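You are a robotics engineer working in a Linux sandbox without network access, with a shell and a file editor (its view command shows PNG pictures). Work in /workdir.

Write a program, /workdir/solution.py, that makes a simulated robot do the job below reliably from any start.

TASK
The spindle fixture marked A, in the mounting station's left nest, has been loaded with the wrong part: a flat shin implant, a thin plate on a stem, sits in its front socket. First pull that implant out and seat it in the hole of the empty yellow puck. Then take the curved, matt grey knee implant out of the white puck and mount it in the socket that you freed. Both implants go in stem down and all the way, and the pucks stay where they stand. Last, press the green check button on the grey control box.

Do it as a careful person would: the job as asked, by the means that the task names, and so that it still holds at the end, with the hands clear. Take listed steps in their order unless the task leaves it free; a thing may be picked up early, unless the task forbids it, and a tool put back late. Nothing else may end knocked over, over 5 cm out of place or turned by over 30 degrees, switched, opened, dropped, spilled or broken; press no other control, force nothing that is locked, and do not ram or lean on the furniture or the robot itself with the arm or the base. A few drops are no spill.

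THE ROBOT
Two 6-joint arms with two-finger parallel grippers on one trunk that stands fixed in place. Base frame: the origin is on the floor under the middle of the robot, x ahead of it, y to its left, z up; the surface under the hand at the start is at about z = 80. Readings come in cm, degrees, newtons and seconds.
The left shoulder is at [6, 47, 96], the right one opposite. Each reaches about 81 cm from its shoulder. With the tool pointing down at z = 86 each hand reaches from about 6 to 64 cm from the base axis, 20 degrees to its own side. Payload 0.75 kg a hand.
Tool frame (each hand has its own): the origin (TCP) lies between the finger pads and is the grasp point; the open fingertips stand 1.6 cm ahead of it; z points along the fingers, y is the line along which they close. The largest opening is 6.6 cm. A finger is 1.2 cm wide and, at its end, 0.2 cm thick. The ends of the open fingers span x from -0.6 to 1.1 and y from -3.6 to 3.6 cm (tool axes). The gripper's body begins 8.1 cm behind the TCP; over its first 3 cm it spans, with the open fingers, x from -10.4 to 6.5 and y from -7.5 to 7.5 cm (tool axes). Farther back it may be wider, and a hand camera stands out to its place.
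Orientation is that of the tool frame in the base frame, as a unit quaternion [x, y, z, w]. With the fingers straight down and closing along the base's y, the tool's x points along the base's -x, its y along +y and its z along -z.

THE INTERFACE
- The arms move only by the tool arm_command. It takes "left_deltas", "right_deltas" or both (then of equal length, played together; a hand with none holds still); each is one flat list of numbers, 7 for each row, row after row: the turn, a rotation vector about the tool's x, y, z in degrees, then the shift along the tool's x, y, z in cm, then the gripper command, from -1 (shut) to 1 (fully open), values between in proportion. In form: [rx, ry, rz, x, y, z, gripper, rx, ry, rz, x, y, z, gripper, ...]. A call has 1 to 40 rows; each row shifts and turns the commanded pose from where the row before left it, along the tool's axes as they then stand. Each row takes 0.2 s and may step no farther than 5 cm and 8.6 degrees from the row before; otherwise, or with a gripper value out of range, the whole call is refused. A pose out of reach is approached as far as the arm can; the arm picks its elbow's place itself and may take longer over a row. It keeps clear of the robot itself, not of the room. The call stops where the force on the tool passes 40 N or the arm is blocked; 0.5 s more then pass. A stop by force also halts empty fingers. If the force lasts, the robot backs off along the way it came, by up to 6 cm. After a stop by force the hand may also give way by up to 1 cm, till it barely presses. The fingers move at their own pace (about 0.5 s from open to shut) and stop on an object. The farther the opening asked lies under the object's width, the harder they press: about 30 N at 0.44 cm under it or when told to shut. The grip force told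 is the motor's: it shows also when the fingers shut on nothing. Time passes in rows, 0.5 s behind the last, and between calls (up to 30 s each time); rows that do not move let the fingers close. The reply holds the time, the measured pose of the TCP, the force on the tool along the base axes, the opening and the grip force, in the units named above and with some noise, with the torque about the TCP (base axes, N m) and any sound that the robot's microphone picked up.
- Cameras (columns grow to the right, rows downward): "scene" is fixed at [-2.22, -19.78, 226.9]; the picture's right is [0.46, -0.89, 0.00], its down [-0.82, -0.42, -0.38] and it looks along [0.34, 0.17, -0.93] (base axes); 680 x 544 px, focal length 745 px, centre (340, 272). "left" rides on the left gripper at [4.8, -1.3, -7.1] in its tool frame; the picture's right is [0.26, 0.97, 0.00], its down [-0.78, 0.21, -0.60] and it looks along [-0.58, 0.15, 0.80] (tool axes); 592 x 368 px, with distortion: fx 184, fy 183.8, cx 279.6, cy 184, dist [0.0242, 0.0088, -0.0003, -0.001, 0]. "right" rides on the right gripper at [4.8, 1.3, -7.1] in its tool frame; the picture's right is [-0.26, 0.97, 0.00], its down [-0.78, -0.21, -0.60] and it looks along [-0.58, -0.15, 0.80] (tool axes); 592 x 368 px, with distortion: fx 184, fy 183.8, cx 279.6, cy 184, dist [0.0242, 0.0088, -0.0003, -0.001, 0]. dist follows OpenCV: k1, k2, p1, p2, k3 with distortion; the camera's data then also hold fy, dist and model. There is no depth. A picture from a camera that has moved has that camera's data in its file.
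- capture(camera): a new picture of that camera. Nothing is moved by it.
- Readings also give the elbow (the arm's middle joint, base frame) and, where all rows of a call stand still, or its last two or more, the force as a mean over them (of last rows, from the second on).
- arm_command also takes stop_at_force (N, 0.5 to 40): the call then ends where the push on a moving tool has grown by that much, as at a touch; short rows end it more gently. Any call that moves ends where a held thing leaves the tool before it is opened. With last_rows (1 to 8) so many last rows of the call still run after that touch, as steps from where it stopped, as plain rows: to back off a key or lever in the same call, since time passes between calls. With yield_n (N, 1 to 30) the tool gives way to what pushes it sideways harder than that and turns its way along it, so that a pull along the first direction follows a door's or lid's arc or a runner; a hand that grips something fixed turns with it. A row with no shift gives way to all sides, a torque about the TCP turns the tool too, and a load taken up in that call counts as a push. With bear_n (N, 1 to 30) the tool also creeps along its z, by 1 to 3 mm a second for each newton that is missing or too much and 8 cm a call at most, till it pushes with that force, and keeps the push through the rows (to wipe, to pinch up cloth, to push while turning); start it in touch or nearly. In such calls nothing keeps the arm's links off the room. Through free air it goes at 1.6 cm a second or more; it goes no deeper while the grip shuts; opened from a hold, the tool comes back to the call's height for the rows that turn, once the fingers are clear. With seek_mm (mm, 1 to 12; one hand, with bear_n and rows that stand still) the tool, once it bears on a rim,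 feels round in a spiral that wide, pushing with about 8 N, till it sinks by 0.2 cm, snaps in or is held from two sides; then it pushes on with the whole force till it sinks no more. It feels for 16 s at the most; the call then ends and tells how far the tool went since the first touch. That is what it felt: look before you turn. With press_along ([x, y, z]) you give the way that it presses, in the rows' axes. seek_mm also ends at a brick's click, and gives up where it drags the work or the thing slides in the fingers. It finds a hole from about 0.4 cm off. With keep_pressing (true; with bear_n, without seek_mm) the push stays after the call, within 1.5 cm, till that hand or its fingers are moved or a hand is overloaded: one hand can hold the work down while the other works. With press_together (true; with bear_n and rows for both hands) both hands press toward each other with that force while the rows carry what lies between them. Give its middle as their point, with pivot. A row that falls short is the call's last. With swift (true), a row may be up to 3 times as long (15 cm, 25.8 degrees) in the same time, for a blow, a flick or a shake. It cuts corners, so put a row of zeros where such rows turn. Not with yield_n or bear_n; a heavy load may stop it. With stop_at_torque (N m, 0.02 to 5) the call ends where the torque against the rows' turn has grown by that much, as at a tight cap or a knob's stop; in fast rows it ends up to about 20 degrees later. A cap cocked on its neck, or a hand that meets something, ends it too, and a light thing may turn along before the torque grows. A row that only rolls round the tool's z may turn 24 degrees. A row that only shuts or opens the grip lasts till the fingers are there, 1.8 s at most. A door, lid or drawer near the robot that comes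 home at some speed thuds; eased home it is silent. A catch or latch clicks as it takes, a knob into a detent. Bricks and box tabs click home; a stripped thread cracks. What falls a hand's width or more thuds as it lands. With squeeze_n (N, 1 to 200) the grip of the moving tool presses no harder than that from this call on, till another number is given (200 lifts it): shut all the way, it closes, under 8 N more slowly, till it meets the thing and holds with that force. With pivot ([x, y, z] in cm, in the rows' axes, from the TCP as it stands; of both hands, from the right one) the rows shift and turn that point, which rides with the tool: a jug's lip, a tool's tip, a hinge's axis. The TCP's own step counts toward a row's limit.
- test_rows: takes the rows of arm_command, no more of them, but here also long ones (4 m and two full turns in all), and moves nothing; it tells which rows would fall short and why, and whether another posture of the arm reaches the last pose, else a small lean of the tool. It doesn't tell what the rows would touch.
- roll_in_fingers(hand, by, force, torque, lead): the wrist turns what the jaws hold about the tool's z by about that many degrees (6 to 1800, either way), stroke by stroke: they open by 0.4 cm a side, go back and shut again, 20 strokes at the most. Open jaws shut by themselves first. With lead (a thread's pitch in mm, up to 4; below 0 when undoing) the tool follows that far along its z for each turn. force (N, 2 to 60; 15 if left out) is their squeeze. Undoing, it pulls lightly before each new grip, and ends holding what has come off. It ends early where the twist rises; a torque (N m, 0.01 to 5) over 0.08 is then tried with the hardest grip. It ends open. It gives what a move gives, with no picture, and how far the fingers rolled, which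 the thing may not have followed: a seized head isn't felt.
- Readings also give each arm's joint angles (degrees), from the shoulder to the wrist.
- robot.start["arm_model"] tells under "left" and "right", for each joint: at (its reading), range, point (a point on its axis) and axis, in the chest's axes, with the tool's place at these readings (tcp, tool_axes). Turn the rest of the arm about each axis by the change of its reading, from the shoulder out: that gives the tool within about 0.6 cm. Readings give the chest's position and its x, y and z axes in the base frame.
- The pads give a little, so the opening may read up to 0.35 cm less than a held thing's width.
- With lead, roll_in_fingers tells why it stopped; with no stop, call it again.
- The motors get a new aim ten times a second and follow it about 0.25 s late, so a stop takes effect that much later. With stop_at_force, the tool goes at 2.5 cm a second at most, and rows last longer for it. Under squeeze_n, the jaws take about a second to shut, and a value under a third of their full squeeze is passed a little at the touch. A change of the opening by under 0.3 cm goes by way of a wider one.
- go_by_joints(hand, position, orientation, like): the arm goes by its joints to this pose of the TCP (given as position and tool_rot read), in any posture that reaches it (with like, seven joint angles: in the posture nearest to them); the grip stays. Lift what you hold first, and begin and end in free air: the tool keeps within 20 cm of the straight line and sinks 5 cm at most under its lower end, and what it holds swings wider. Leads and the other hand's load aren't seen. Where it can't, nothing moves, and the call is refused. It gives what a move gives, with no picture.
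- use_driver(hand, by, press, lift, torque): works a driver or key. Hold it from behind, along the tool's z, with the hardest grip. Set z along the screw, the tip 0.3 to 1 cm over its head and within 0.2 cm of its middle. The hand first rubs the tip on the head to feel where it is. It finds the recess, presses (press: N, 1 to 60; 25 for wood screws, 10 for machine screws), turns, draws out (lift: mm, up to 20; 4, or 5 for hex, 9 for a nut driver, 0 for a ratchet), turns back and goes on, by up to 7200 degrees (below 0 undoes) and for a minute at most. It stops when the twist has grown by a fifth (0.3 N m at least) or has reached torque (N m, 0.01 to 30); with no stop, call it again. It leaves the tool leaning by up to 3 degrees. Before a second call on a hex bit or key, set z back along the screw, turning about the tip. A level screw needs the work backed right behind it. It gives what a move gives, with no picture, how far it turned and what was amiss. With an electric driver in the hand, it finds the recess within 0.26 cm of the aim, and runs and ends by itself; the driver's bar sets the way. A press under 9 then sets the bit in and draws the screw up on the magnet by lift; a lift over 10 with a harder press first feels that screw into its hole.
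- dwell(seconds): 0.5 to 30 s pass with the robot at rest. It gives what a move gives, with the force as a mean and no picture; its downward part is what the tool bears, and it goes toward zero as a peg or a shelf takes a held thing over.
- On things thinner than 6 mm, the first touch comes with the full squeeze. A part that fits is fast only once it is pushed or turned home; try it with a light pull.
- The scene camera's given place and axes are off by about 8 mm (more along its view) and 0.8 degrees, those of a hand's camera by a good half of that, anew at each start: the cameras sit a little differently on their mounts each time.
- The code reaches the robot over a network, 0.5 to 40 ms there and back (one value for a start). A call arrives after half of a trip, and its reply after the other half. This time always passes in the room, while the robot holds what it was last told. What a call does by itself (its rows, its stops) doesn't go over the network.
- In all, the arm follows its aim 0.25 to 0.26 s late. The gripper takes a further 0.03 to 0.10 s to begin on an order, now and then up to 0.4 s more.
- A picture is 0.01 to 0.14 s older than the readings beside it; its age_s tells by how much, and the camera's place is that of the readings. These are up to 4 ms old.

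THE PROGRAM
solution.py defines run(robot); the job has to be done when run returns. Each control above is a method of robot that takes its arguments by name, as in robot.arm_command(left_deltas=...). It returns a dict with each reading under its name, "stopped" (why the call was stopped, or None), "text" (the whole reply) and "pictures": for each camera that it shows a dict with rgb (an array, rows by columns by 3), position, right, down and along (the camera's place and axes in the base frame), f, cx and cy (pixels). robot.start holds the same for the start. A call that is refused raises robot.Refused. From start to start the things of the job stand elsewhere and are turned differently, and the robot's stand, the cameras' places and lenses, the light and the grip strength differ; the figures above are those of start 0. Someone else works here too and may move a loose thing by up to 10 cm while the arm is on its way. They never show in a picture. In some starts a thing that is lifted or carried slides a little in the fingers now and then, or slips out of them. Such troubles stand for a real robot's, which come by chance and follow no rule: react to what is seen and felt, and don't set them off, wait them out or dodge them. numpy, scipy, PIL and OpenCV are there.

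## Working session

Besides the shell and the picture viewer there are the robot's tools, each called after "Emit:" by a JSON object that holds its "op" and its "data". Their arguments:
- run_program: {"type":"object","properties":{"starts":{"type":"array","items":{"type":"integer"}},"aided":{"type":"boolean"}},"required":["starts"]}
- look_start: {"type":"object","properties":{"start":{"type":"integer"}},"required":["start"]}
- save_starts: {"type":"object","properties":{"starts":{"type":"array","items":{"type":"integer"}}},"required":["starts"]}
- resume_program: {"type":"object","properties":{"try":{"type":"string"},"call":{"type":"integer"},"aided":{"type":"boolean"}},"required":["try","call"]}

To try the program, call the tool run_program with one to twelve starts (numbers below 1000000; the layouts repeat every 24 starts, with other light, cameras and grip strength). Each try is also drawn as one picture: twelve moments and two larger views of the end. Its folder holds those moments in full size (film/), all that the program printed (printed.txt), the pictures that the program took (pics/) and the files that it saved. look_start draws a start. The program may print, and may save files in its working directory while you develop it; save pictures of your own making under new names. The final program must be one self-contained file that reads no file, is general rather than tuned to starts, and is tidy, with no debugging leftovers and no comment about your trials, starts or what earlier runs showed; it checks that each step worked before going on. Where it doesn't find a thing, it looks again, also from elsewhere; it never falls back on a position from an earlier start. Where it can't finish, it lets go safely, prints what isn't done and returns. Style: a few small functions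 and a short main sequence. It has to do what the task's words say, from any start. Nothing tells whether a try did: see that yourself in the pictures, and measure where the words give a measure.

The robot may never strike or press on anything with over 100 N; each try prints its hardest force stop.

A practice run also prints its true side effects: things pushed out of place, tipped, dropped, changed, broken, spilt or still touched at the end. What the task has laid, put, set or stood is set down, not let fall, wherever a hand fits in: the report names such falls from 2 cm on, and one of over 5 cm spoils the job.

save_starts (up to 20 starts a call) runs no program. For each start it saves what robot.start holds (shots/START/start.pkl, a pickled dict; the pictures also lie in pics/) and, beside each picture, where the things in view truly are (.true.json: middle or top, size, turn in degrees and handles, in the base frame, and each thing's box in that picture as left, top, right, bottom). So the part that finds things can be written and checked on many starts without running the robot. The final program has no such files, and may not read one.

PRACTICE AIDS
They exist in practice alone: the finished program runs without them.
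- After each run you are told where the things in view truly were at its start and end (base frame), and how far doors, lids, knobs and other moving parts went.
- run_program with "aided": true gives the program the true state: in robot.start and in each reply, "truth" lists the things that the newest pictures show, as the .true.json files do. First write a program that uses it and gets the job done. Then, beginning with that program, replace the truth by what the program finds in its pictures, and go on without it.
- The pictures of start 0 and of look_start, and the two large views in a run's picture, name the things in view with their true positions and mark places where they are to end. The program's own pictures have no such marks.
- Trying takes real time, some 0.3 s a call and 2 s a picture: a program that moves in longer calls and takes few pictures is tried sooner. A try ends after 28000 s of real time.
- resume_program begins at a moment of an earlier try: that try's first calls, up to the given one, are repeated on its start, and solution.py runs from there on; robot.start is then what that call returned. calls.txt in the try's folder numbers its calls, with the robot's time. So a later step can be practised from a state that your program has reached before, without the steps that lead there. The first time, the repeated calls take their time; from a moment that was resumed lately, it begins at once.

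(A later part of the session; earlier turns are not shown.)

```bash
cd /workdir && ls && wc -l vis.py models.py arm.py task.py && cat mk.sh && cat build.py
```

```text
__pycache__
an1.py
an2.py
an3.py
an4.py
an5.py
an6.py
an7.py
an8.py
an9.py
arm.py
arm_v27.py
arm_v33.py
arm_v42.py
arm_v49.py
arm_v50.py
ba.py
build.py
dbg.py
dev.py
devlib.py
devtail.py
ev1.py
ev2.py
ev3.py
exp.py
geo0.py
geo1.py
geo2.py
geo3.py
geo4.py
geo5.py
geo6.py
geo7.py
geo8.py
hook.py
hook_drop.py
hook_moved.py
hook_peck.py
hook_rec.py
hook_slip.py
hook_swing.py
hv.py
hv2.py
ik.py
ik2.py
kback.py
kev.py
kev2.py
kfit.py
kseq.py
kview.py
mine
mk.sh
models.py
models_v42.py
models_v49.py
pfit.py
pics
rep.py
runs
seq.py
sev.py
shell.py
shots
sol_before_tidy.py
sol_final_v1.py
sol_final_v2.py
solution.py
sseq.py
start0
state_at.py
t1.py
t2.py
t28.py
t29.py
t3.py
t30.py
t31.py
t32.py
t33.py
t34.py
t35.sh
t36.py
t37.py
t38.py
t39.py
t40.py
t41.py
t42.py
t43.py
t44.py
t45.py
task.py
task_exp.py
task_exp2.py
task_exp3.py
task_exp4.py
task_exp5.py
task_v17.py
task_v2.py
task_v21.py
task_v23.py
task_v25.py
task_v27.py
task_v30.py
task_v33.py
task_v40.py
task_v42.py
task_v49.py
task_v50.py
tidy.py
tr.py
util.py
vis.py
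vis_v42.py
vis_v49.py
wide.py
z2.py
z3.py
zoom.py
  279 vis.py
   86 models.py
  224 arm.py
  525 task.py
 1114 total
cat vis.py models.py arm.py dev.py ${1:-hook.py} task.py devtail.py > solution.py
import re
head='''"""Moves the shin implant from fixture A to the yellow puck, mounts the knee implant in its place and presses check.

Things are found by fitting the edges of solid models to pictures. The arms' readings are corrected from the hand's
pictures and their friction is made up for joint by joint. Lengths are in cm and angles in degrees.
"""
'''
src=''.join(open(f).read().rstrip('\n')+'\n\n\n' for f in ('vis.py','models.py','arm.py','task.py'))
src=''.join(l for l in src.splitlines(True) if not l.rstrip().endswith('#D'))
src=re.sub(r'\n{4,}','\n\n\n',src).rstrip('\n')+'\n'
open('solution.py','w').write(head+src)
for w in ('say(','note(','state(','LOG','CTRL','hook','Spy','truth','open(','redo('):
    if w in src: print('LEFT',w)
print(len(src.splitlines()),'lines; longest',max(map(len,src.splitlines())))
```

```bash
cd /workdir && cat task.py
```

```text
# The job

YELLOW, GREEN = [[1, 0, -1], [0, 1, -1]], [[-1, 1, 0], [0, 1, -1]]
NEAR, FAR = [0.35, 0.35, 0.35, 0.6, 0.6, 0.6], [1.3, 1.3, 1.3, 1.2, 1.2, 1.2]
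TABLE = 80.0
FINGERTIPS = pose([-0.4, 0, -1.6])
HALF_TURN, ARCH = pose(turn=[0, 0, 180]), pose([0, 0, 4.9])


class Shin:
    """Pinched flat by its plate, from the front.

    It counts as seen where a picture has more than the share shown of its edges.
    grasp and review are poses of the hand; the implant may slide and turn round pinch, to within play of one of slides.
    Its tip comes to the hole by way of entry, is measured at the places in showing, is drawn along sweep till
    overshoot past the hole's middle, and is pushed in by depth."""
    name, parts, shown = 'shin implant', SHIN, 0.45
    width, height, depth = 0.53, 5.23, 1.8
    grasp = pose([-0.2, 0, 4.965]) @ heading(0, 0, -90) @ pose([-1.7, 0, -1.6])
    review = heading(0, 30, -90, [0, 0, 1]) @ pose([-2.5, 0, -8])
    pinch, play = pose([-0.6, 1.3, 4.965]), [0.4, 0.5, 0.05, 0.6, 0.6, 6]
    slides = [pose(), pose([0.8, 0, 0])]
    entry, showing = [-3, 0, 8], [[-2.5, 0, 4.5], [0, 1, 4], [0, 0, 2.5]]
    sweep, overshoot = np.array([1.0, 0, 0]), 0.35


class Knee:
    """Pinched across its width, from the front."""
    name, parts, hollow, shown = 'knee implant', KNEE, knee_facets() + stem(6.9), 0.58
    width, height, depth = 5.65, 7.55, 2.8
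    grasp = ARCH @ heading(0, 20) @ pose([0.2, 0, -2.0])
    review = pose([-7, 0, 0]) @ SEATED @ grasp
    pinch, play = pose([-2.15, 0, 5.95]), [0.3, 0.1, 0.3, 1.2, 3.2, 2]
    slides = [pose([0, 0, -before], [0, swing, 0]) @ pose([0, 0, -after])
              for before, after in ((0.3, 0), (1.3, 0), (0, 1.3)) for swing in range(-21, 90, 12)]
    entry, showing = [-17.5, -2, 8], [[-10, -7.5, 6], [-8, -6, 5.5], [-7, -5, 4]]
    sweep, overshoot = np.array([0, 1.0, 0]), 0.8


class TurnedKnee(Knee):
    """The knee implant pinched from behind, where it is just as wide."""
    parts, hollow = moved(Knee.parts, HALF_TURN), moved(Knee.hollow, HALF_TURN)


def grid(x0, x1, y0, y1, z, step):
    x, y = np.meshgrid(np.arange(x0, x1, step), np.arange(y0, y1, step))
    return np.dstack([x, y, np.full(x.shape, z)])


def check_grip(hand):
    if hand.load and not hand.holds():
        raise Lost(f'the {hand.load.name} has slipped out of the fingers')


class Holder:
    """A puck, the fixture or the control box, with the implant that stands in it at first.

    area: x from, x to, y from, y to and z of where to look for it. yaw: the direction from which it is loaded."""

    def __init__(self, name, shape, area, tint=None, load=None):
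        self.name, self.shape, self.area, self.tint, self.load = name, shape, area, tint, load
        self.pose, self.yaw, self.refilled = None, 0, False

    @property
    def parts(self):
        return self.shape + (moved(self.load.parts, SEATED) if self.load else [])

    def find_in(self, view):
        if not self.tint:
            guesses = [pose(place) for place in grid(*self.area, 12).reshape(-1, 3)]
            return search(view, self.parts, guesses, [3, 3, 0.3, 0.1, 0.1, 0.3], 3000)
        drop, radius = (2.1, 4.6) if self.shape is PUCK else (0, 1.3)
        tinted = np.min(view.rgb @ np.transpose(self.tint), 2) / (view.rgb.mean(2) + 60)
        place, _ = strongest_spot(view, tinted, grid(*self.area, 0.25) - drop * UP, radius)
        return search(view, self.parts, [pose(place + drop * UP)], [0.6, 0.6, 0.3, 0.1, 0.1, 0.3])

    def spot(self, views):
        """Find it roughly, anywhere in its area, in whichever picture shows it best."""
        T, share = max((self.find_in(view) for view in views), key=lambda fit: fit[1])
        self.pose = T if share > 0.45 else None
        say('spot', self.name, T[:3, 3], round(share, 2))  #D

    def track(self, hand, spreads=(NEAR, FAR), hidden=None):
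        """Look from the hand, and place it by that picture. hidden: parts and pose of what stands in front of it."""
        check_grip(hand)
        view = hand.look()
        hidden = (hand.load.parts, hand.pose @ hand.held) if hand.load else hidden
        clear = view.copy().cover(*hidden) if hidden else view
        for spread in spreads:
            T, share = search(clear, self.parts, [self.pose], spread, 3000 if spread is NEAR else 12000)
            note(clear, self.parts, T, share, self.name)  #D
            if share > 0.6:
                break
        if share < 0.55:
            raise Lost(f'the {self.name} is not to be seen')
        upright = np.degrees(np.cross(T[:3, 2], UP)) if self.shape is PUCK else -turn_of(T)
        self.pose = hand.straighten(view, upright) @ T
        redo(view, hand, self.pose @ inv(T))  #D
        if not self.load:
            self.pose = pose(self.pose[:3, 3])
        return view


class LooseKnee:
    """The knee implant in the other hand or on the table, near an expected pose."""

    def __init__(self, parts, expected):
        self.parts, self.expected, self.pose = moved(parts, inv(ARCH)), expected, expected

    def track(self, hand):
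        view, guesses = hand.look(), [self.expected @ ARCH, self.pose @ ARCH]
        T, share = search(view, self.parts, guesses, [0.8, 0.8, 0.8, 3, 4.5, 3], 25000)
        note(view, self.parts, T, share, 'loose')  #D
        if share > 0.4:
            self.pose = T @ inv(ARCH)


def close_in(hand, thing, place):
    """Go along the fingers to this place at the thing, and look again after each step."""
    for back, within in ((6, 1.0), (3.2, 0.25), (1.5, 0.25), (0, 0.25)):
        goal = place @ pose([0, 0, -back])
        for _ in range(4):
            hand.move(thing.pose @ goal, step=1.5)
            thing.track(hand)
            state(hand, f'approach {back}', thing.pose @ goal)  #D
            if np.linalg.norm(difference(hand.pose, thing.pose @ goal)[:3]) < within:
                break


def reach_for(hand, parts, expected, grasp):
    hand.move(expected @ grasp @ pose([0, 0, -9]), step=3)
    knee = LooseKnee(parts, expected)
    knee.track(hand)
    close_in(hand, knee, grasp)


def take(hand, holder, vantage):
    """Grip the holder's implant and pull it straight up out of its hole."""
    implant = holder.load
    hand.move(holder.pose @ vantage, step=3)
    holder.track(hand, [FAR[:5] + [3 if holder.shape is PUCK else 1.2]])
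    hand.set_gap(implant.width + 2.1)
    close_in(hand, holder, SEATED @ implant.grasp)
    hand.grip(implant, implant.grasp, implant.width)
    start = hand.pose
    for height in (1.5, 3.5, 5):
        if hand.holds():
            hand.move(pose([0, 0, height]) @ start, step=0.6, touching=height > 4)
            hand.look()
            state(hand, 'lift', pose([0, 0, height]) @ start)  #D
    if not hand.holds():
        hand.set_gap(implant.width + 2.1)
        raise Lost(f'the {implant.name} does not come out of the {holder.name}')
    holder.load = None


def swing_in(hand):
    """By how many degrees the knee implant has swung between the fingers since it was gripped."""
    return turn_of(Knee.grasp @ hand.held)[1]


def easy_yaw(hand):
    """The direction from which the knee implant reaches the fixture with neither elbow nor wrist nearly straight."""
    return 14 - swing_in(hand) / 2


def hand_over(giver, taker):
    """The taker pinches the knee implant by that end of its arch which the giver leaves free."""
    if giver.held[2, 0] > 0:
        giver.load, giver.held = Knee if giver.load is TurnedKnee else TurnedKnee, giver.held @ HALF_TURN
    along, facing = giver.held[2, :3], Knee.grasp[:3, 2]
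    level = Rotation.align_vectors([[0, giver.inward, 0], [1, 0, 0]], [along - facing, along + facing])[0]
    meetings = [pose([38, 0, 109], [0, tilt, 0]) @ pose(turn=level.as_rotvec(degrees=True)) @ inv(ARCH)
                for tilt in range(70, 171, 20)]
    meeting = max(meetings, key=lambda T: min(giver.room(T @ inv(giver.held)), taker.room(T @ Knee.grasp)))
    say('HAND OVER', giver.side, giver.load.__name__, along, turn_of(meeting).round())  #D
    for _ in range(2):
        giver.move(meeting @ inv(giver.held), step=3)
        giver.look()
    for _ in range(3):
        check_grip(giver)
        taker.set_gap(OPEN)
        reach_for(taker, giver.load.parts, giver.pose @ giver.held, Knee.grasp)
        taker.grip(giver.load, Knee.grasp, Knee.width)
        state(taker, 'taken over')  #D
        if taker.holds():
            giver.set_gap(OPEN)
            giver.retreat(7)
            return giver.go_home()
    raise Unfinished('the knee implant cannot be gripped anew')


def pick_up(hand, place):
    """Find how the fallen knee implant rests near this place, and lift it by its stem."""
    outward = np.degrees(np.arctan2(*(place - hand.shoulder)[1::-1]))
    hand.move(heading(outward, 75, 0, place) @ pose([0, 0, -10]), step=3)
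    view, fits = hand.look(), []
    guesses = [pose(place, [0, 0, yaw]) for yaw in range(0, 360, 20)]
    for turn in ([0, -155, 0], [90, 0, 0], [-90, 0, 0], [0, 63, 0], [0, -63, 0]):
        rest = pose(turn=turn) @ inv(ARCH)
        T, share = search(view, moved(Knee.hollow, rest), guesses, [1.3, 1.3, 0.5, 1, 4, 5], 5000)
        fits.append((share, T @ rest))
    share, T = max(fits, key=lambda fit: fit[0])
    say('FALLEN', np.round([f[0] for f in fits], 2), apply(T, [0, 0, 3.75]), np.degrees(np.arccos(T[2, 2])).round())  #D
    note(view, Knee.hollow, T, share, 'fallen')  #D
    if share < 0.45:
        raise Lost('the fallen knee implant is not to be seen')
    goals = []
    for yaw in outward + np.array([0, -40, 40]):
        x, y, _ = T[:3, 2] @ heading(yaw, 60)[:3, :3]
        goals.append(heading(yaw, 60, np.degrees(np.arctan(y / x)), apply(T, 1.1 * UP)) @ pose([-0.4, 0, -0.6]))
    grasp = inv(T) @ max(goals, key=hand.room)
    hand.set_gap(4)
    reach_for(hand, Knee.hollow, T, grasp)
    hand.grip(Knee, grasp, 1.15)
    state(hand, 'picked')  #D
    check_grip(hand)
    hand.go_home()


class Insertion:
    """Puts an implant into a holder's hole. Places are the stem tip's, from the mouth, in axes turned by yaw."""
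    LEAN = 12

    def __init__(self, hand, implant, holder):
        self.hand, self.implant, self.holder = hand, implant, holder
        self.round_pinch = moved(implant.parts, inv(implant.pinch))

    @property
    def mouth(self):
        return self.holder.pose @ pose(turn=[0, 0, self.holder.yaw])

    @property
    def tip(self):
        return (inv(self.mouth) @ self.hand.pose @ self.hand.held)[:3, 3]

    @property
    def swung(self):
        return self.implant is not Shin and not -6 < swing_in(self.hand) < 13

    def go(self, *places, lean=0, step=1.0):
        turn = lean * np.cross(UP, self.implant.sweep)
        goals = [self.mouth @ pose(place, turn) @ inv(self.hand.held) for place in places]
        self.hand.move(*goals, step=step, touching=places[-1][2] < 0)

    def guide(self, *places, lean=0, step=0.5):
        self.go(*places, lean=lean, step=step)
        place = places[-1]  #D
        view = self.holder.track(self.hand)
        state(self.hand, f'put {np.round(place, 2)} tip {self.tip} {turn_of(inv(self.mouth) @ self.hand.pose @ self.hand.held).round(1)}')  #D
        LOG[-1].update(place=place, tip=self.hand.pose @ self.hand.held, hole=self.holder.pose, yaw=self.holder.yaw, name=self.implant.name)  #D
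        return view

    def measure(self):
        """Find how it lies in the hand, as what stands still while the background moves."""
        hand, implant, views = self.hand, self.implant, []
        for place in implant.showing:
            self.go(place, step=2)
            views.append(hand.look() if self.holder.shape is FIXTURE else self.holder.track(hand, [FAR]))
        check_grip(hand)
        stack = views[-1].copy([view.rgb for view in views])
        gripped = hand.pose @ inv(implant.grasp) @ implant.pinch
        T, _ = search(stack, self.round_pinch, [gripped @ slide for slide in implant.slides], implant.play, 3000)
        share = _  #D
        hand.held = inv(hand.pose) @ T @ inv(implant.pinch)
        say('MEASURE', implant.name, (inv(gripped) @ T)[:3, 3], turn_of(inv(gripped) @ T).round(1), 'tip', (implant.grasp @ hand.held)[:3, 3], round(share, 2), hand.gap)  #D
        note(views[-1], implant.parts, hand.pose @ hand.held, share, implant.name)  #D

    def follows_slide(self, view):
        """If it has slid in the fingers since it was measured, place it anew; False where that won't do."""
        hand, pinch = self.hand, self.implant.pinch
        before = hand.pose @ hand.held @ pinch
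        T, share = search(view, self.round_pinch, [before], self.implant.play)
        if share < 0.18 + refine(view, self.round_pinch, before, np.divide(NEAR, 5), (2, 2))[1]:
            return True
        hand.held = inv(hand.pose) @ T @ inv(pinch)
        say('SLID', self.implant.name, (inv(before) @ T)[:3, 3], turn_of(inv(before) @ T).round(1), round(share, 2))  #D
        return share > 0.6 and not self.swung

    def lines_up(self, place):
        """Hover with the leaning stem just over this place."""
        for height in (1.5, 0.6, 0.6, 0.6, 0.6):
            if not self.follows_slide(self.guide(place + height * UP, lean=self.LEAN, step=1 if height > 1 else 0.5)):
                return False
            if height < 1 and np.linalg.norm((self.tip - place)[:2]) < 0.2:
                break
        return True

    def height_in_hole(self, view):
        """How far above the hole's bottom the picture shows the implant; None if it does not show it in the hole."""
        guesses = [self.mouth @ pose([0, 0, height - DEPTH]) for height in (0.1, 0.9)]
        above_mouth = view.copy().cover(MOUTH, self.mouth)
        T, share = search(above_mouth, self.implant.parts, guesses, [0.04, 0.04, 0.2, 1.2, 1.2, 5])
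        say('SEEN', self.implant.name, difference(self.mouth @ SEATED, T), round(share, 2))  #D
        note(view, self.implant.parts, T, share, self.implant.name)  #D
        return (T - self.mouth)[2, 3] + DEPTH if share > self.implant.shown else None

    def enters(self, aside):
        """Lean the stem, draw its low edge across the hole till it drops in, stand it up and push it down."""
        implant = self.implant
        middle = aside * np.cross(UP, implant.sweep)
        start = middle - 0.35 * implant.sweep
        if not self.lines_up(start):
            return False
        self.guide(start - 0.45 * UP, middle + implant.overshoot * implant.sweep - 0.6 * UP, lean=self.LEAN, step=0.2)
        self.guide(-0.9 * UP)
        if self.tip[2] > -0.45:
            return False
        return self.height_in_hole(self.guide(-implant.depth * UP)) is not None and self.tip[2] < 0.8 - implant.depth

    def put_in(self, helper):
        self.go(self.implant.entry, step=2)
        self.hand.look()
        for aside in (0, 0, 0, 0.2, -0.2) * 2 + (0, 0.3, -0.3) * 2:
            self.measure()
            if self.swung:
                say('REGRIP', swing_in(self.hand))  #D
                self.hand.go_home()
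                hand_over(self.hand, helper)
                hand_over(helper, self.hand)
                self.hand.go_home()
                self.go(self.implant.entry, step=3)
                self.hand.look()
                continue
            if self.holder.shape is FIXTURE:
                self.holder.yaw = easy_yaw(self.hand)
                self.go([-3, 0, 2.4])
                self.holder.track(self.hand, [FAR])
            if self.enters(aside):
                self.holder.refilled = True
                self.hand.set_gap(self.implant.width + 3.5)
                return self.hand.retreat(4.3)
            self.hand.lift(max(2.3 - self.tip[2], 0.5), 0.6)
        raise Unfinished(f'the {self.implant.name} does not go into the {self.holder.name}')

    def push_home(self):
        on_top = pose([0, 0, self.implant.height - DEPTH], turn_of(self.implant.review)) @ FINGERTIPS
        self.hand.set_gap(0)
        for height in (3, -0.4, 3):
            self.hand.move(self.mouth @ pose([0, 0, height]) @ on_top, step=0.8, touching=height < 0)
            state(self.hand, f'push home {height}')  #D
        self.hand.set_gap(OPEN)

    def check(self):
        """See that it stands all the way in, if need be from other places; where it stands too high, push it down."""
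        for aside in (0, 2, -2, 0):
            self.hand.move(self.mouth @ pose([0, aside, 0]) @ self.implant.review)
            height = self.height_in_hole(self.holder.track(self.hand, [FAR], (self.implant.parts, self.mouth @ SEATED)))
            if height is not None:
                if height < 0.45:
                    return
                self.push_home()
        raise Unfinished(f'the {self.implant.name} is not seen seated in the {self.holder.name}')


def free_yaw(hand, puck, other):
    """The direction from which the hand reaches the puck with most room to spare, and keeps clear of the other one."""
    for spare, yaw in product((1, 0, -1), sorted(range(-70, 30, 5), key=lambda yaw: abs(yaw + 32))):
        goal = puck.pose @ pose([0, 0, -Shin.depth - spare], [0, 0, yaw]) @ inv(hand.held)
        body = apply(goal, [[x, 0, z] for x in (-10.4, -5, 0, 6.5) for z in (-8, -13, -19)])
        clear = other.pose is None or np.linalg.norm(body - other.pose[:3, 3], axis=1).min() > 7.5
        if clear and hand.can_reach(pose([0, 0, 13]) @ goal, goal, goal @ pose([0, 0, -4.3 - spare])):
            say('yaw', yaw, spare)  #D
            return yaw
    raise Lost(f'the {puck.name} is out of reach')


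def withdraw(hand, holder):
    """Take the hand, and what it holds, away from the holder."""
    if holder.shape is not FIXTURE:
        return hand.lift(max(0, 102 - hand.pose[2, 3]), 1)
    if hand.holds() and holder.pose is not None:
        hand.lift(np.clip(2.3 + (holder.pose - hand.pose @ hand.held)[2, 3], 0, 5), 0.6)
    hand.retreat(10)


def lay_down(hand, pucks):
    """Lay what the hand holds on the table, well away from the pucks."""
    taken = [puck.pose[:2, 3] for puck in pucks if puck.pose is not None]
    free = [(38, y) for y in range(-60, 30, 5) if all(np.linalg.norm(place - (38, y)) > 13 for place in taken)]
    place = min(free, key=lambda place: abs(place[1] - hand.pose[1, 3]))
    along = hand.pose[:3, 2]
    above = pose(turn=unit(np.cross(UP, along)) * (80 + np.degrees(np.arcsin(along[2])))) @ hand.pose
    above[:3, 3] = *place, 100
    hand.move(above)
    hand.look()
    lowest = min(apply(hand.pose @ hand.held, part.points)[:, 2].min() for part in hand.load.parts)
    hand.move(pose([0, 0, TABLE - 0.2 - lowest]) @ hand.pose, step=0.6, touching=True)


class Job:
    """The hands, the things and the steps of the job."""

    def __init__(self, robot):
        self.robot, self.right, self.left = robot, Hand(robot, 'right'), Hand(robot, 'left')
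        self.fixture = Holder('fixture', FIXTURE, (60, 80, -40, 5, 105.6), load=Shin)
        self.yellow = Holder('yellow puck', PUCK, (24, 70, -65, 10, 84.6), YELLOW)
        self.white = Holder('white puck', PUCK, (36, 62, -40, 15, 84.6), load=Knee)
        self.panel = Holder('control box', PANEL, (40, 80, 0, 70, 87.4), GREEN)
        self.first_view, self.knee = scene_view(robot), Knee
        for holder in (self.fixture, self.yellow, self.white, self.panel):
            self.spot(holder, [self.first_view.copy()])
        for hand in (self.right, self.left):
            hand.find_fingers()
            hand.look()

    def spot(self, holder, views):
        if holder is self.white and self.yellow.pose is not None:
            views = [view.cover(PUCK, self.yellow.pose) for view in views]
        holder.spot(views)

    def persist(self, step, hand, holder):
        """Do a step at a holder. While that is not found, swing the arm elsewhere and search its whole area again."""
        for swing in (10, -15, 35, None):
            try:
                if holder.pose is None:
                    raise Lost(f'the {holder.name} is not to be found')
                return step()
            except Lost as trouble:
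                say('LOST', trouble)  #D
                if swing is None or self.left.holds():
                    raise
            withdraw(hand, holder)
            views = [hand.look()]
            hand.turn_to(np.r_[swing * hand.inward, hand.q[1:]])
            self.spot(holder, views + [hand.look(), scene_view(self.robot)])

    def pull_shin(self):
        self.right.move(self.fixture.pose @ heading(0, 30, 0, [-18, -3, 8]), step=3)
        take(self.right, self.fixture, heading(0, 0, -90, [-11, -1.5, 4]))
        self.right.move(pose([-10, 0, 1]) @ self.right.pose)

    def seat_shin(self):
        insertion = Insertion(self.right, Shin, self.yellow)
        if not self.yellow.refilled:
            check_grip(self.right)
            self.yellow.yaw = free_yaw(self.right, self.yellow, self.white)
            insertion.put_in(self.left)
        insertion.check()
        self.right.lift(8)
        self.right.set_gap(OPEN)

    def take_knee(self):
        take(self.right, self.white, heading(0, 55, 0, [-6, 0, 11.5]))
        self.right.lift(12)

    def recover_knee(self):
        """Find where the knee implant has fallen, and get it back into the right hand."""
        for hand in (self.right, self.left):
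            hand.set_gap(OPEN)
            hand.go_home()
        view = scene_view(self.robot).cover(PUCK, self.white.pose).cover(PUCK + moved(SHIN, SEATED), self.yellow.pose)
        view.cover(GRIPPER, self.right.pose).cover(GRIPPER, self.left.pose)
        before, now = self.first_view.rgb.mean(2), view.rgb.mean(2)
        darker = np.maximum(before - now, 0) / (before + 40)
        place, merit = strongest_spot(view, darker, grid(26, 62, -70, 70, TABLE + 2.9, 0.25), 3)
        say('darker', place, merit)  #D
        if merit < 0.1:
            raise Lost('the knee implant has slipped out of the fingers and is not to be found on the table')
        pick_up(self.right if place[1] < 0 else self.left, place)
        if self.right.load:
            hand_over(self.right, self.left)
        hand_over(self.left, self.right)
        self.right.go_home()
        self.knee = self.right.load

    def mount_knee(self):
        if not self.fixture.refilled:
            if not self.right.holds():
                self.recover_knee()
            self.fixture.yaw = 10
            Insertion(self.right, self.knee, self.fixture).put_in(self.left)
        Insertion(self.right, self.knee, self.fixture).check()
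        self.right.move(heading(10, 45, 0, [28, -58, 112]), step=3)

    def press_button(self):
        def over(height):
            return self.panel.pose @ pose([0, 0, height]) @ heading(0, 60) @ FINGERTIPS

        hand = self.left
        hand.set_gap(0)
        hand.move(over(8) @ pose([0, 0, -3]), step=3)
        self.panel.track(hand, [FAR])
        for depth in (1.5, 2, 2.5):
            for height in (4, 2, 0.8):
                hand.move(over(height), step=0.5 if height < 2 else 1.5)
                self.panel.track(hand)
                state(hand, f'press {height}', over(height))  #D
            hand.move(over(-depth), step=0.5, touching=True)
            clicked = 'click' in hand.reply['text']
            hand.move(over(4), step=1.5)
            if clicked:
                return hand.go_home()
        raise Unfinished('the check button does not click')

    def let_go(self, holder):
        """Lay down what is still held and take the hands clear, an empty one first."""
        for hand in sorted((self.right, self.left), key=Hand.holds):
            with suppress(Unfinished, self.robot.Refused):
                if hand.holds():
                    withdraw(hand, holder)
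                    lay_down(hand, (self.yellow, self.white))
                hand.set_gap(OPEN)
                hand.retreat(8)


def run(robot):
    robot = Spy(robot)  #D
    job = Job(robot)
    steps = [('pull the shin implant out of the fixture', job.pull_shin, job.right, job.fixture),
             ('seat the shin implant in the yellow puck', job.seat_shin, job.right, job.yellow),
             ('take the knee implant out of the white puck', job.take_knee, job.right, job.white),
             ('mount the knee implant in the fixture', job.mount_knee, job.right, job.fixture),
             ('press the check button', job.press_button, job.left, job.panel)]
    steps = hook(job, steps)  #D
    for done, (_, step, hand, holder) in enumerate(steps):
        try:
            job.persist(step, hand, holder)
        except (Unfinished, robot.Refused) as trouble:
            say('UNFINISHED', trouble); hand.look()  #D
            job.let_go(holder)
            print(f'Stopped: {trouble}. Not done:', '; '.join(name for name, *_ in steps[done:]))
            return
```

```bash
cd /workdir && cat arm.py
```

```text
# The arms

def heading(yaw, pitch, roll=0.0, position=(0, 0, 0)):
    """Tool pose that points along yaw and down by pitch; with no roll, its camera hangs underneath."""
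    turn = Rotation.from_euler('ZYX', [yaw, pitch, roll], degrees=True).as_rotvec(degrees=True)
    return pose(position, turn) @ pose(turn=[0, 90, 0])


def difference(A, B):
    """Shift and turn from pose A to pose B, along the base axes."""
    return np.r_[B[:3, 3] - A[:3, 3], turn_of(B @ inv(A))]


class Unfinished(Exception):
    """A step cannot be done."""


class Lost(Unfinished):
    """Things are not as they were last seen; a new look may help."""


def capture(robot, camera):
    return View(robot.capture(camera=camera)['pictures'][camera])


def scene_view(robot):
    view = capture(robot, 'scene')
    eye = view.camera[:3, 3]
    view.camera = pose(eye, view.levelling_turn(1.0)) @ pose(-eye) @ view.camera
    return view


WRIST = np.array([0.0, 0.0, -20.0])
OPEN = 6.6


class Hand:
    """One arm and its gripper. Poses are those of the fingers where the hand's camera sees them.

    load is the implant that it holds, and held that implant's pose in the hand."""
    load = held = width = None

    def __init__(self, robot, side):
        self.robot, self.side, self.opening = robot, side, 1.0
        self.model, self.chest = robot.start['arm_model'][side], np.array(robot.start['chest position'])
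        self.inward = 1 if side == 'right' else -1
        self.shoulder = self.chest + self.model['point'][0]
        self.joints = [i for i, axis in enumerate(self.model['axis']) if any(axis)]
        self.limits = np.array(self.model['range'])[self.joints].T
        self.bend = self.mount = self.looked_from = np.eye(4)
        self.read(robot.start)
        self.aim = self.home = self.q
        # How far a joint's aim must lead it before friction lets it turn: backwards, forwards (degrees).
        self.lead = np.array([[-0.1, -2.1, -0.4, -0.1, -0.2, -0.1], [0.1, 0.0, 0.4, 0.1, 0.1, 0.1]])

    def read(self, reply):
        self.reply, self.gap = reply, reply[self.side + '_finger_gap']
        turn = Rotation.from_quat(reply[self.side + '_tool_rot']).as_rotvec(degrees=True)
        self.tool = pose(reply[self.side + '_position'], turn)
        self.q = self.inverse(self.tool, np.array(reply[self.side + '_joint angles'])[self.joints])[0]

    @property
    def pose(self):
        return self.tool @ self.bend

    def forward(self, q):
        """Tool pose at these joint angles, and its Jacobian."""
        T, axes, points = pose(self.chest), [], []
        for angle, i in zip(q, self.joints):
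            axis, point = np.array(self.model['axis'][i]), np.array(self.model['point'][i])
            axes.append(T[:3, :3] @ axis)
            points.append(apply(T, point))
            T = T @ pose(point, (angle - self.model['at'][i]) * unit(axis)) @ pose(-point)
        T = T @ pose(self.model['tcp'], turn_of(np.transpose(self.model['tool_axes'])))
        return T, np.vstack([np.radians(np.cross(axes, T[:3, 3] - np.array(points))).T, np.transpose(axes)])

    def inverse(self, tool, q):
        """Joint angles near q for this tool pose, and whether they reach it."""
        for _ in range(25):
            T, J = self.forward(q)
            error = difference(T, tool)
            if np.abs(error).max() < 0.003:
                break
            step = np.linalg.solve(J.T @ J + 1e-4 * np.eye(6), J.T @ error)
            q = np.clip(q + step / max(1, np.abs(step).max() / 15), *self.limits)
        return q, np.abs(error).max() < 0.1

    def plan(self, goals, step):
        """Joint angles along straight ways from goal to goal; None if a part of them is out of reach."""
        q, path = self.q, []
        for goal in goals:
            begin = self.forward(q)[0]
            way = difference(begin, goal @ inv(self.bend))
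            count = int(np.ceil(max(np.linalg.norm(way[:3]) / step, np.linalg.norm(way[3:]) / (2.2 * step), 1)))
            for share in np.arange(1, count + 1) / count:
                T = pose(turn=share * way[3:]) @ begin
                T[:3, 3] = begin[:3, 3] + share * way[:3]
                q, reached = self.inverse(T, q)
                if not reached:
                    return None
                path.append(q)
        return path

    def room(self, *goals):
        """By how many degrees its joints end off their limits, and its wrist keeps off straight on the way."""
        path = self.plan(goals, 6)
        if path is None:
            return -np.inf
        return min(np.abs(path[-1] - self.limits).min(), np.min(path, 0)[4])

    def rows(self, aims):
        poses = [self.forward(q)[0] for q in [self.aim] + aims]
        steps = [inv(a) @ b for a, b in zip(poses, poses[1:])]
        return {self.side + '_deltas': [float(v) for T in steps for v in (*turn_of(T), *T[:3, 3], self.opening)]}

    def aims(self, path):
        """Aims that take up each joint's slack before it turns, so the hand keeps to the path; and the last turn."""
        aims, q, lead = [], self.q, np.clip(self.aim - self.q, *self.lead)
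        for following in path:
            turn = (following - q) * (np.abs(following - q) > [0.03, 0.08, 0.08, 0.1, 0.1, 0.1])
            wanted = np.where(turn == 0, lead, np.where(turn > 0, self.lead[1], self.lead[0]))
            if np.abs(wanted - lead).max() > 0.5:
                aims += [q + wanted] * (2 if abs(wanted[1] - lead[1]) > 1 else 1)
            aims.append(following + wanted)
            q, lead = following, wanted
        return aims, turn

    def can_reach(self, *goals):
        path = self.plan(goals, 3.5)
        if path is None:
            return False
        return 'fall short' not in self.robot.test_rows(**self.rows(self.aims(path)[0][-40:]))['text']

    def send(self, aims):
        """Command these joint angles one after another, with rows between where a step would be too long."""
        wanted, aims = aims, []
        for a, b in zip([self.aim] + wanted, wanted):
            way = difference(self.forward(a)[0], self.forward(b)[0])
            between = int(max(np.linalg.norm(way[:3]) / 4.5, np.linalg.norm(way[3:]) / 7.5))
            aims += list(np.linspace(a, b, 2 + between)[1:])
        for first in range(0, len(aims), 40):
            self.read(self.robot.arm_command(**self.rows(aims[first:first + 40])))
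            self.aim = aims[first:first + 40][-1]
            if self.reply['stopped']:
                self.aim = self.q.copy()
                return False
        return True

    def follow(self, path, touching=False):
        before, (aims, turn) = self.q, self.aims(path)
        done = self.send(aims + aims[-1:])
        CTRL.append(dict(side=self.side,before=before,want=path[-1],aim=self.aim,q=self.q,turn=turn,lead=self.lead.copy(),touching=touching,done=done,gap=self.gap,n=len(path)))  #D
        if done and not touching:
            self.learn(np.sign(turn), np.abs(self.q - before) > 0.15)
        return done

    def learn(self, way, turned):
        """A joint at rest lies within its slack, and one that has just turned lies at the end of it."""
        trail = self.aim - self.q
        end = np.where(way > 0, self.lead[1], self.lead[0])
        self.lead += np.where((way != 0) & (turned | (way * (trail - end) > 0)), 0.5 * (trail - end), 0)

    def move(self, *goals, step=2.0, touching=False):
        """Go straight to each goal. The joints' friction alone can stop a call, so a free move is repeated slower."""
        for pace in (step, step / 2, step / 3):
            path = self.plan(goals, pace)
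            if path is None:
                raise Lost(f'a place is out of the {self.side} hand\'s reach')
            if self.follow(path, touching) or touching:
                return
        raise Lost(f'the {self.side} arm is blocked')

    def lift(self, by, step=2.0):
        self.move(pose([0, 0, by]) @ self.pose, step=step)

    def retreat(self, by):
        self.move(self.pose @ pose([0, 0, -by]), step=1.2)

    def turn_to(self, q):
        """Go by the joints to these angles."""
        for step in (3.5, 2, 1):
            if self.follow(list(np.linspace(self.q, q, 2 + int(np.abs(q - self.q).max() / step))[1:])):
                return
        raise Lost(f'the {self.side} arm is blocked')

    def go_home(self):
        self.lift(max(0, 95 - self.pose[2, 3]), 1)
        self.turn_to(self.home)

    def set_gap(self, gap):
        self.opening, self.load = min(2 * gap / OPEN - 1, 1), None
        self.send([self.aim] * 4)

    def grip(self, implant, grasp, width):
        self.set_gap(0)
        self.load, self.held, self.width = implant, inv(grasp), width

    def holds(self):
        return self.load is not None and self.width / 2 < self.gap < self.width + 0.6

    def look(self):
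        """A picture from the hand. The station's straight edges in it tell how the hand is truly turned."""
        view = capture(self.robot, self.side)
        view.camera = self.pose @ self.mount @ inv(self.tool) @ view.camera
        view.cover(whole_fingers(self.gap), self.pose)
        doubt = min(1 + np.linalg.norm(difference(self.looked_from, self.tool)) / 10, 4)
        self.straighten(view, view.levelling_turn(doubt))
        self.looked_from = self.tool
        return view

    def straighten(self, view, turn):
        """The hand and its picture lie turned by this much more, round the wrist, than was thought."""
        before = self.pose
        self.bend = self.bend @ pose(WRIST, turn @ before[:3, :3]) @ pose(-WRIST)
        view.camera = self.pose @ inv(before) @ view.camera
        return self.pose @ inv(before)

    def find_fingers(self):
        """Where the camera sits on the hand, from where it sees the fingertips."""
        view = capture(self.robot, self.side)
        T, _ = search(view, fingertips(self.gap), [self.tool], [0.55, 0.55, 0.55, 0.1, 0.1, 0.1], 8000)
        self.mount = pose(-(inv(self.tool) @ T)[:3, 3])
```

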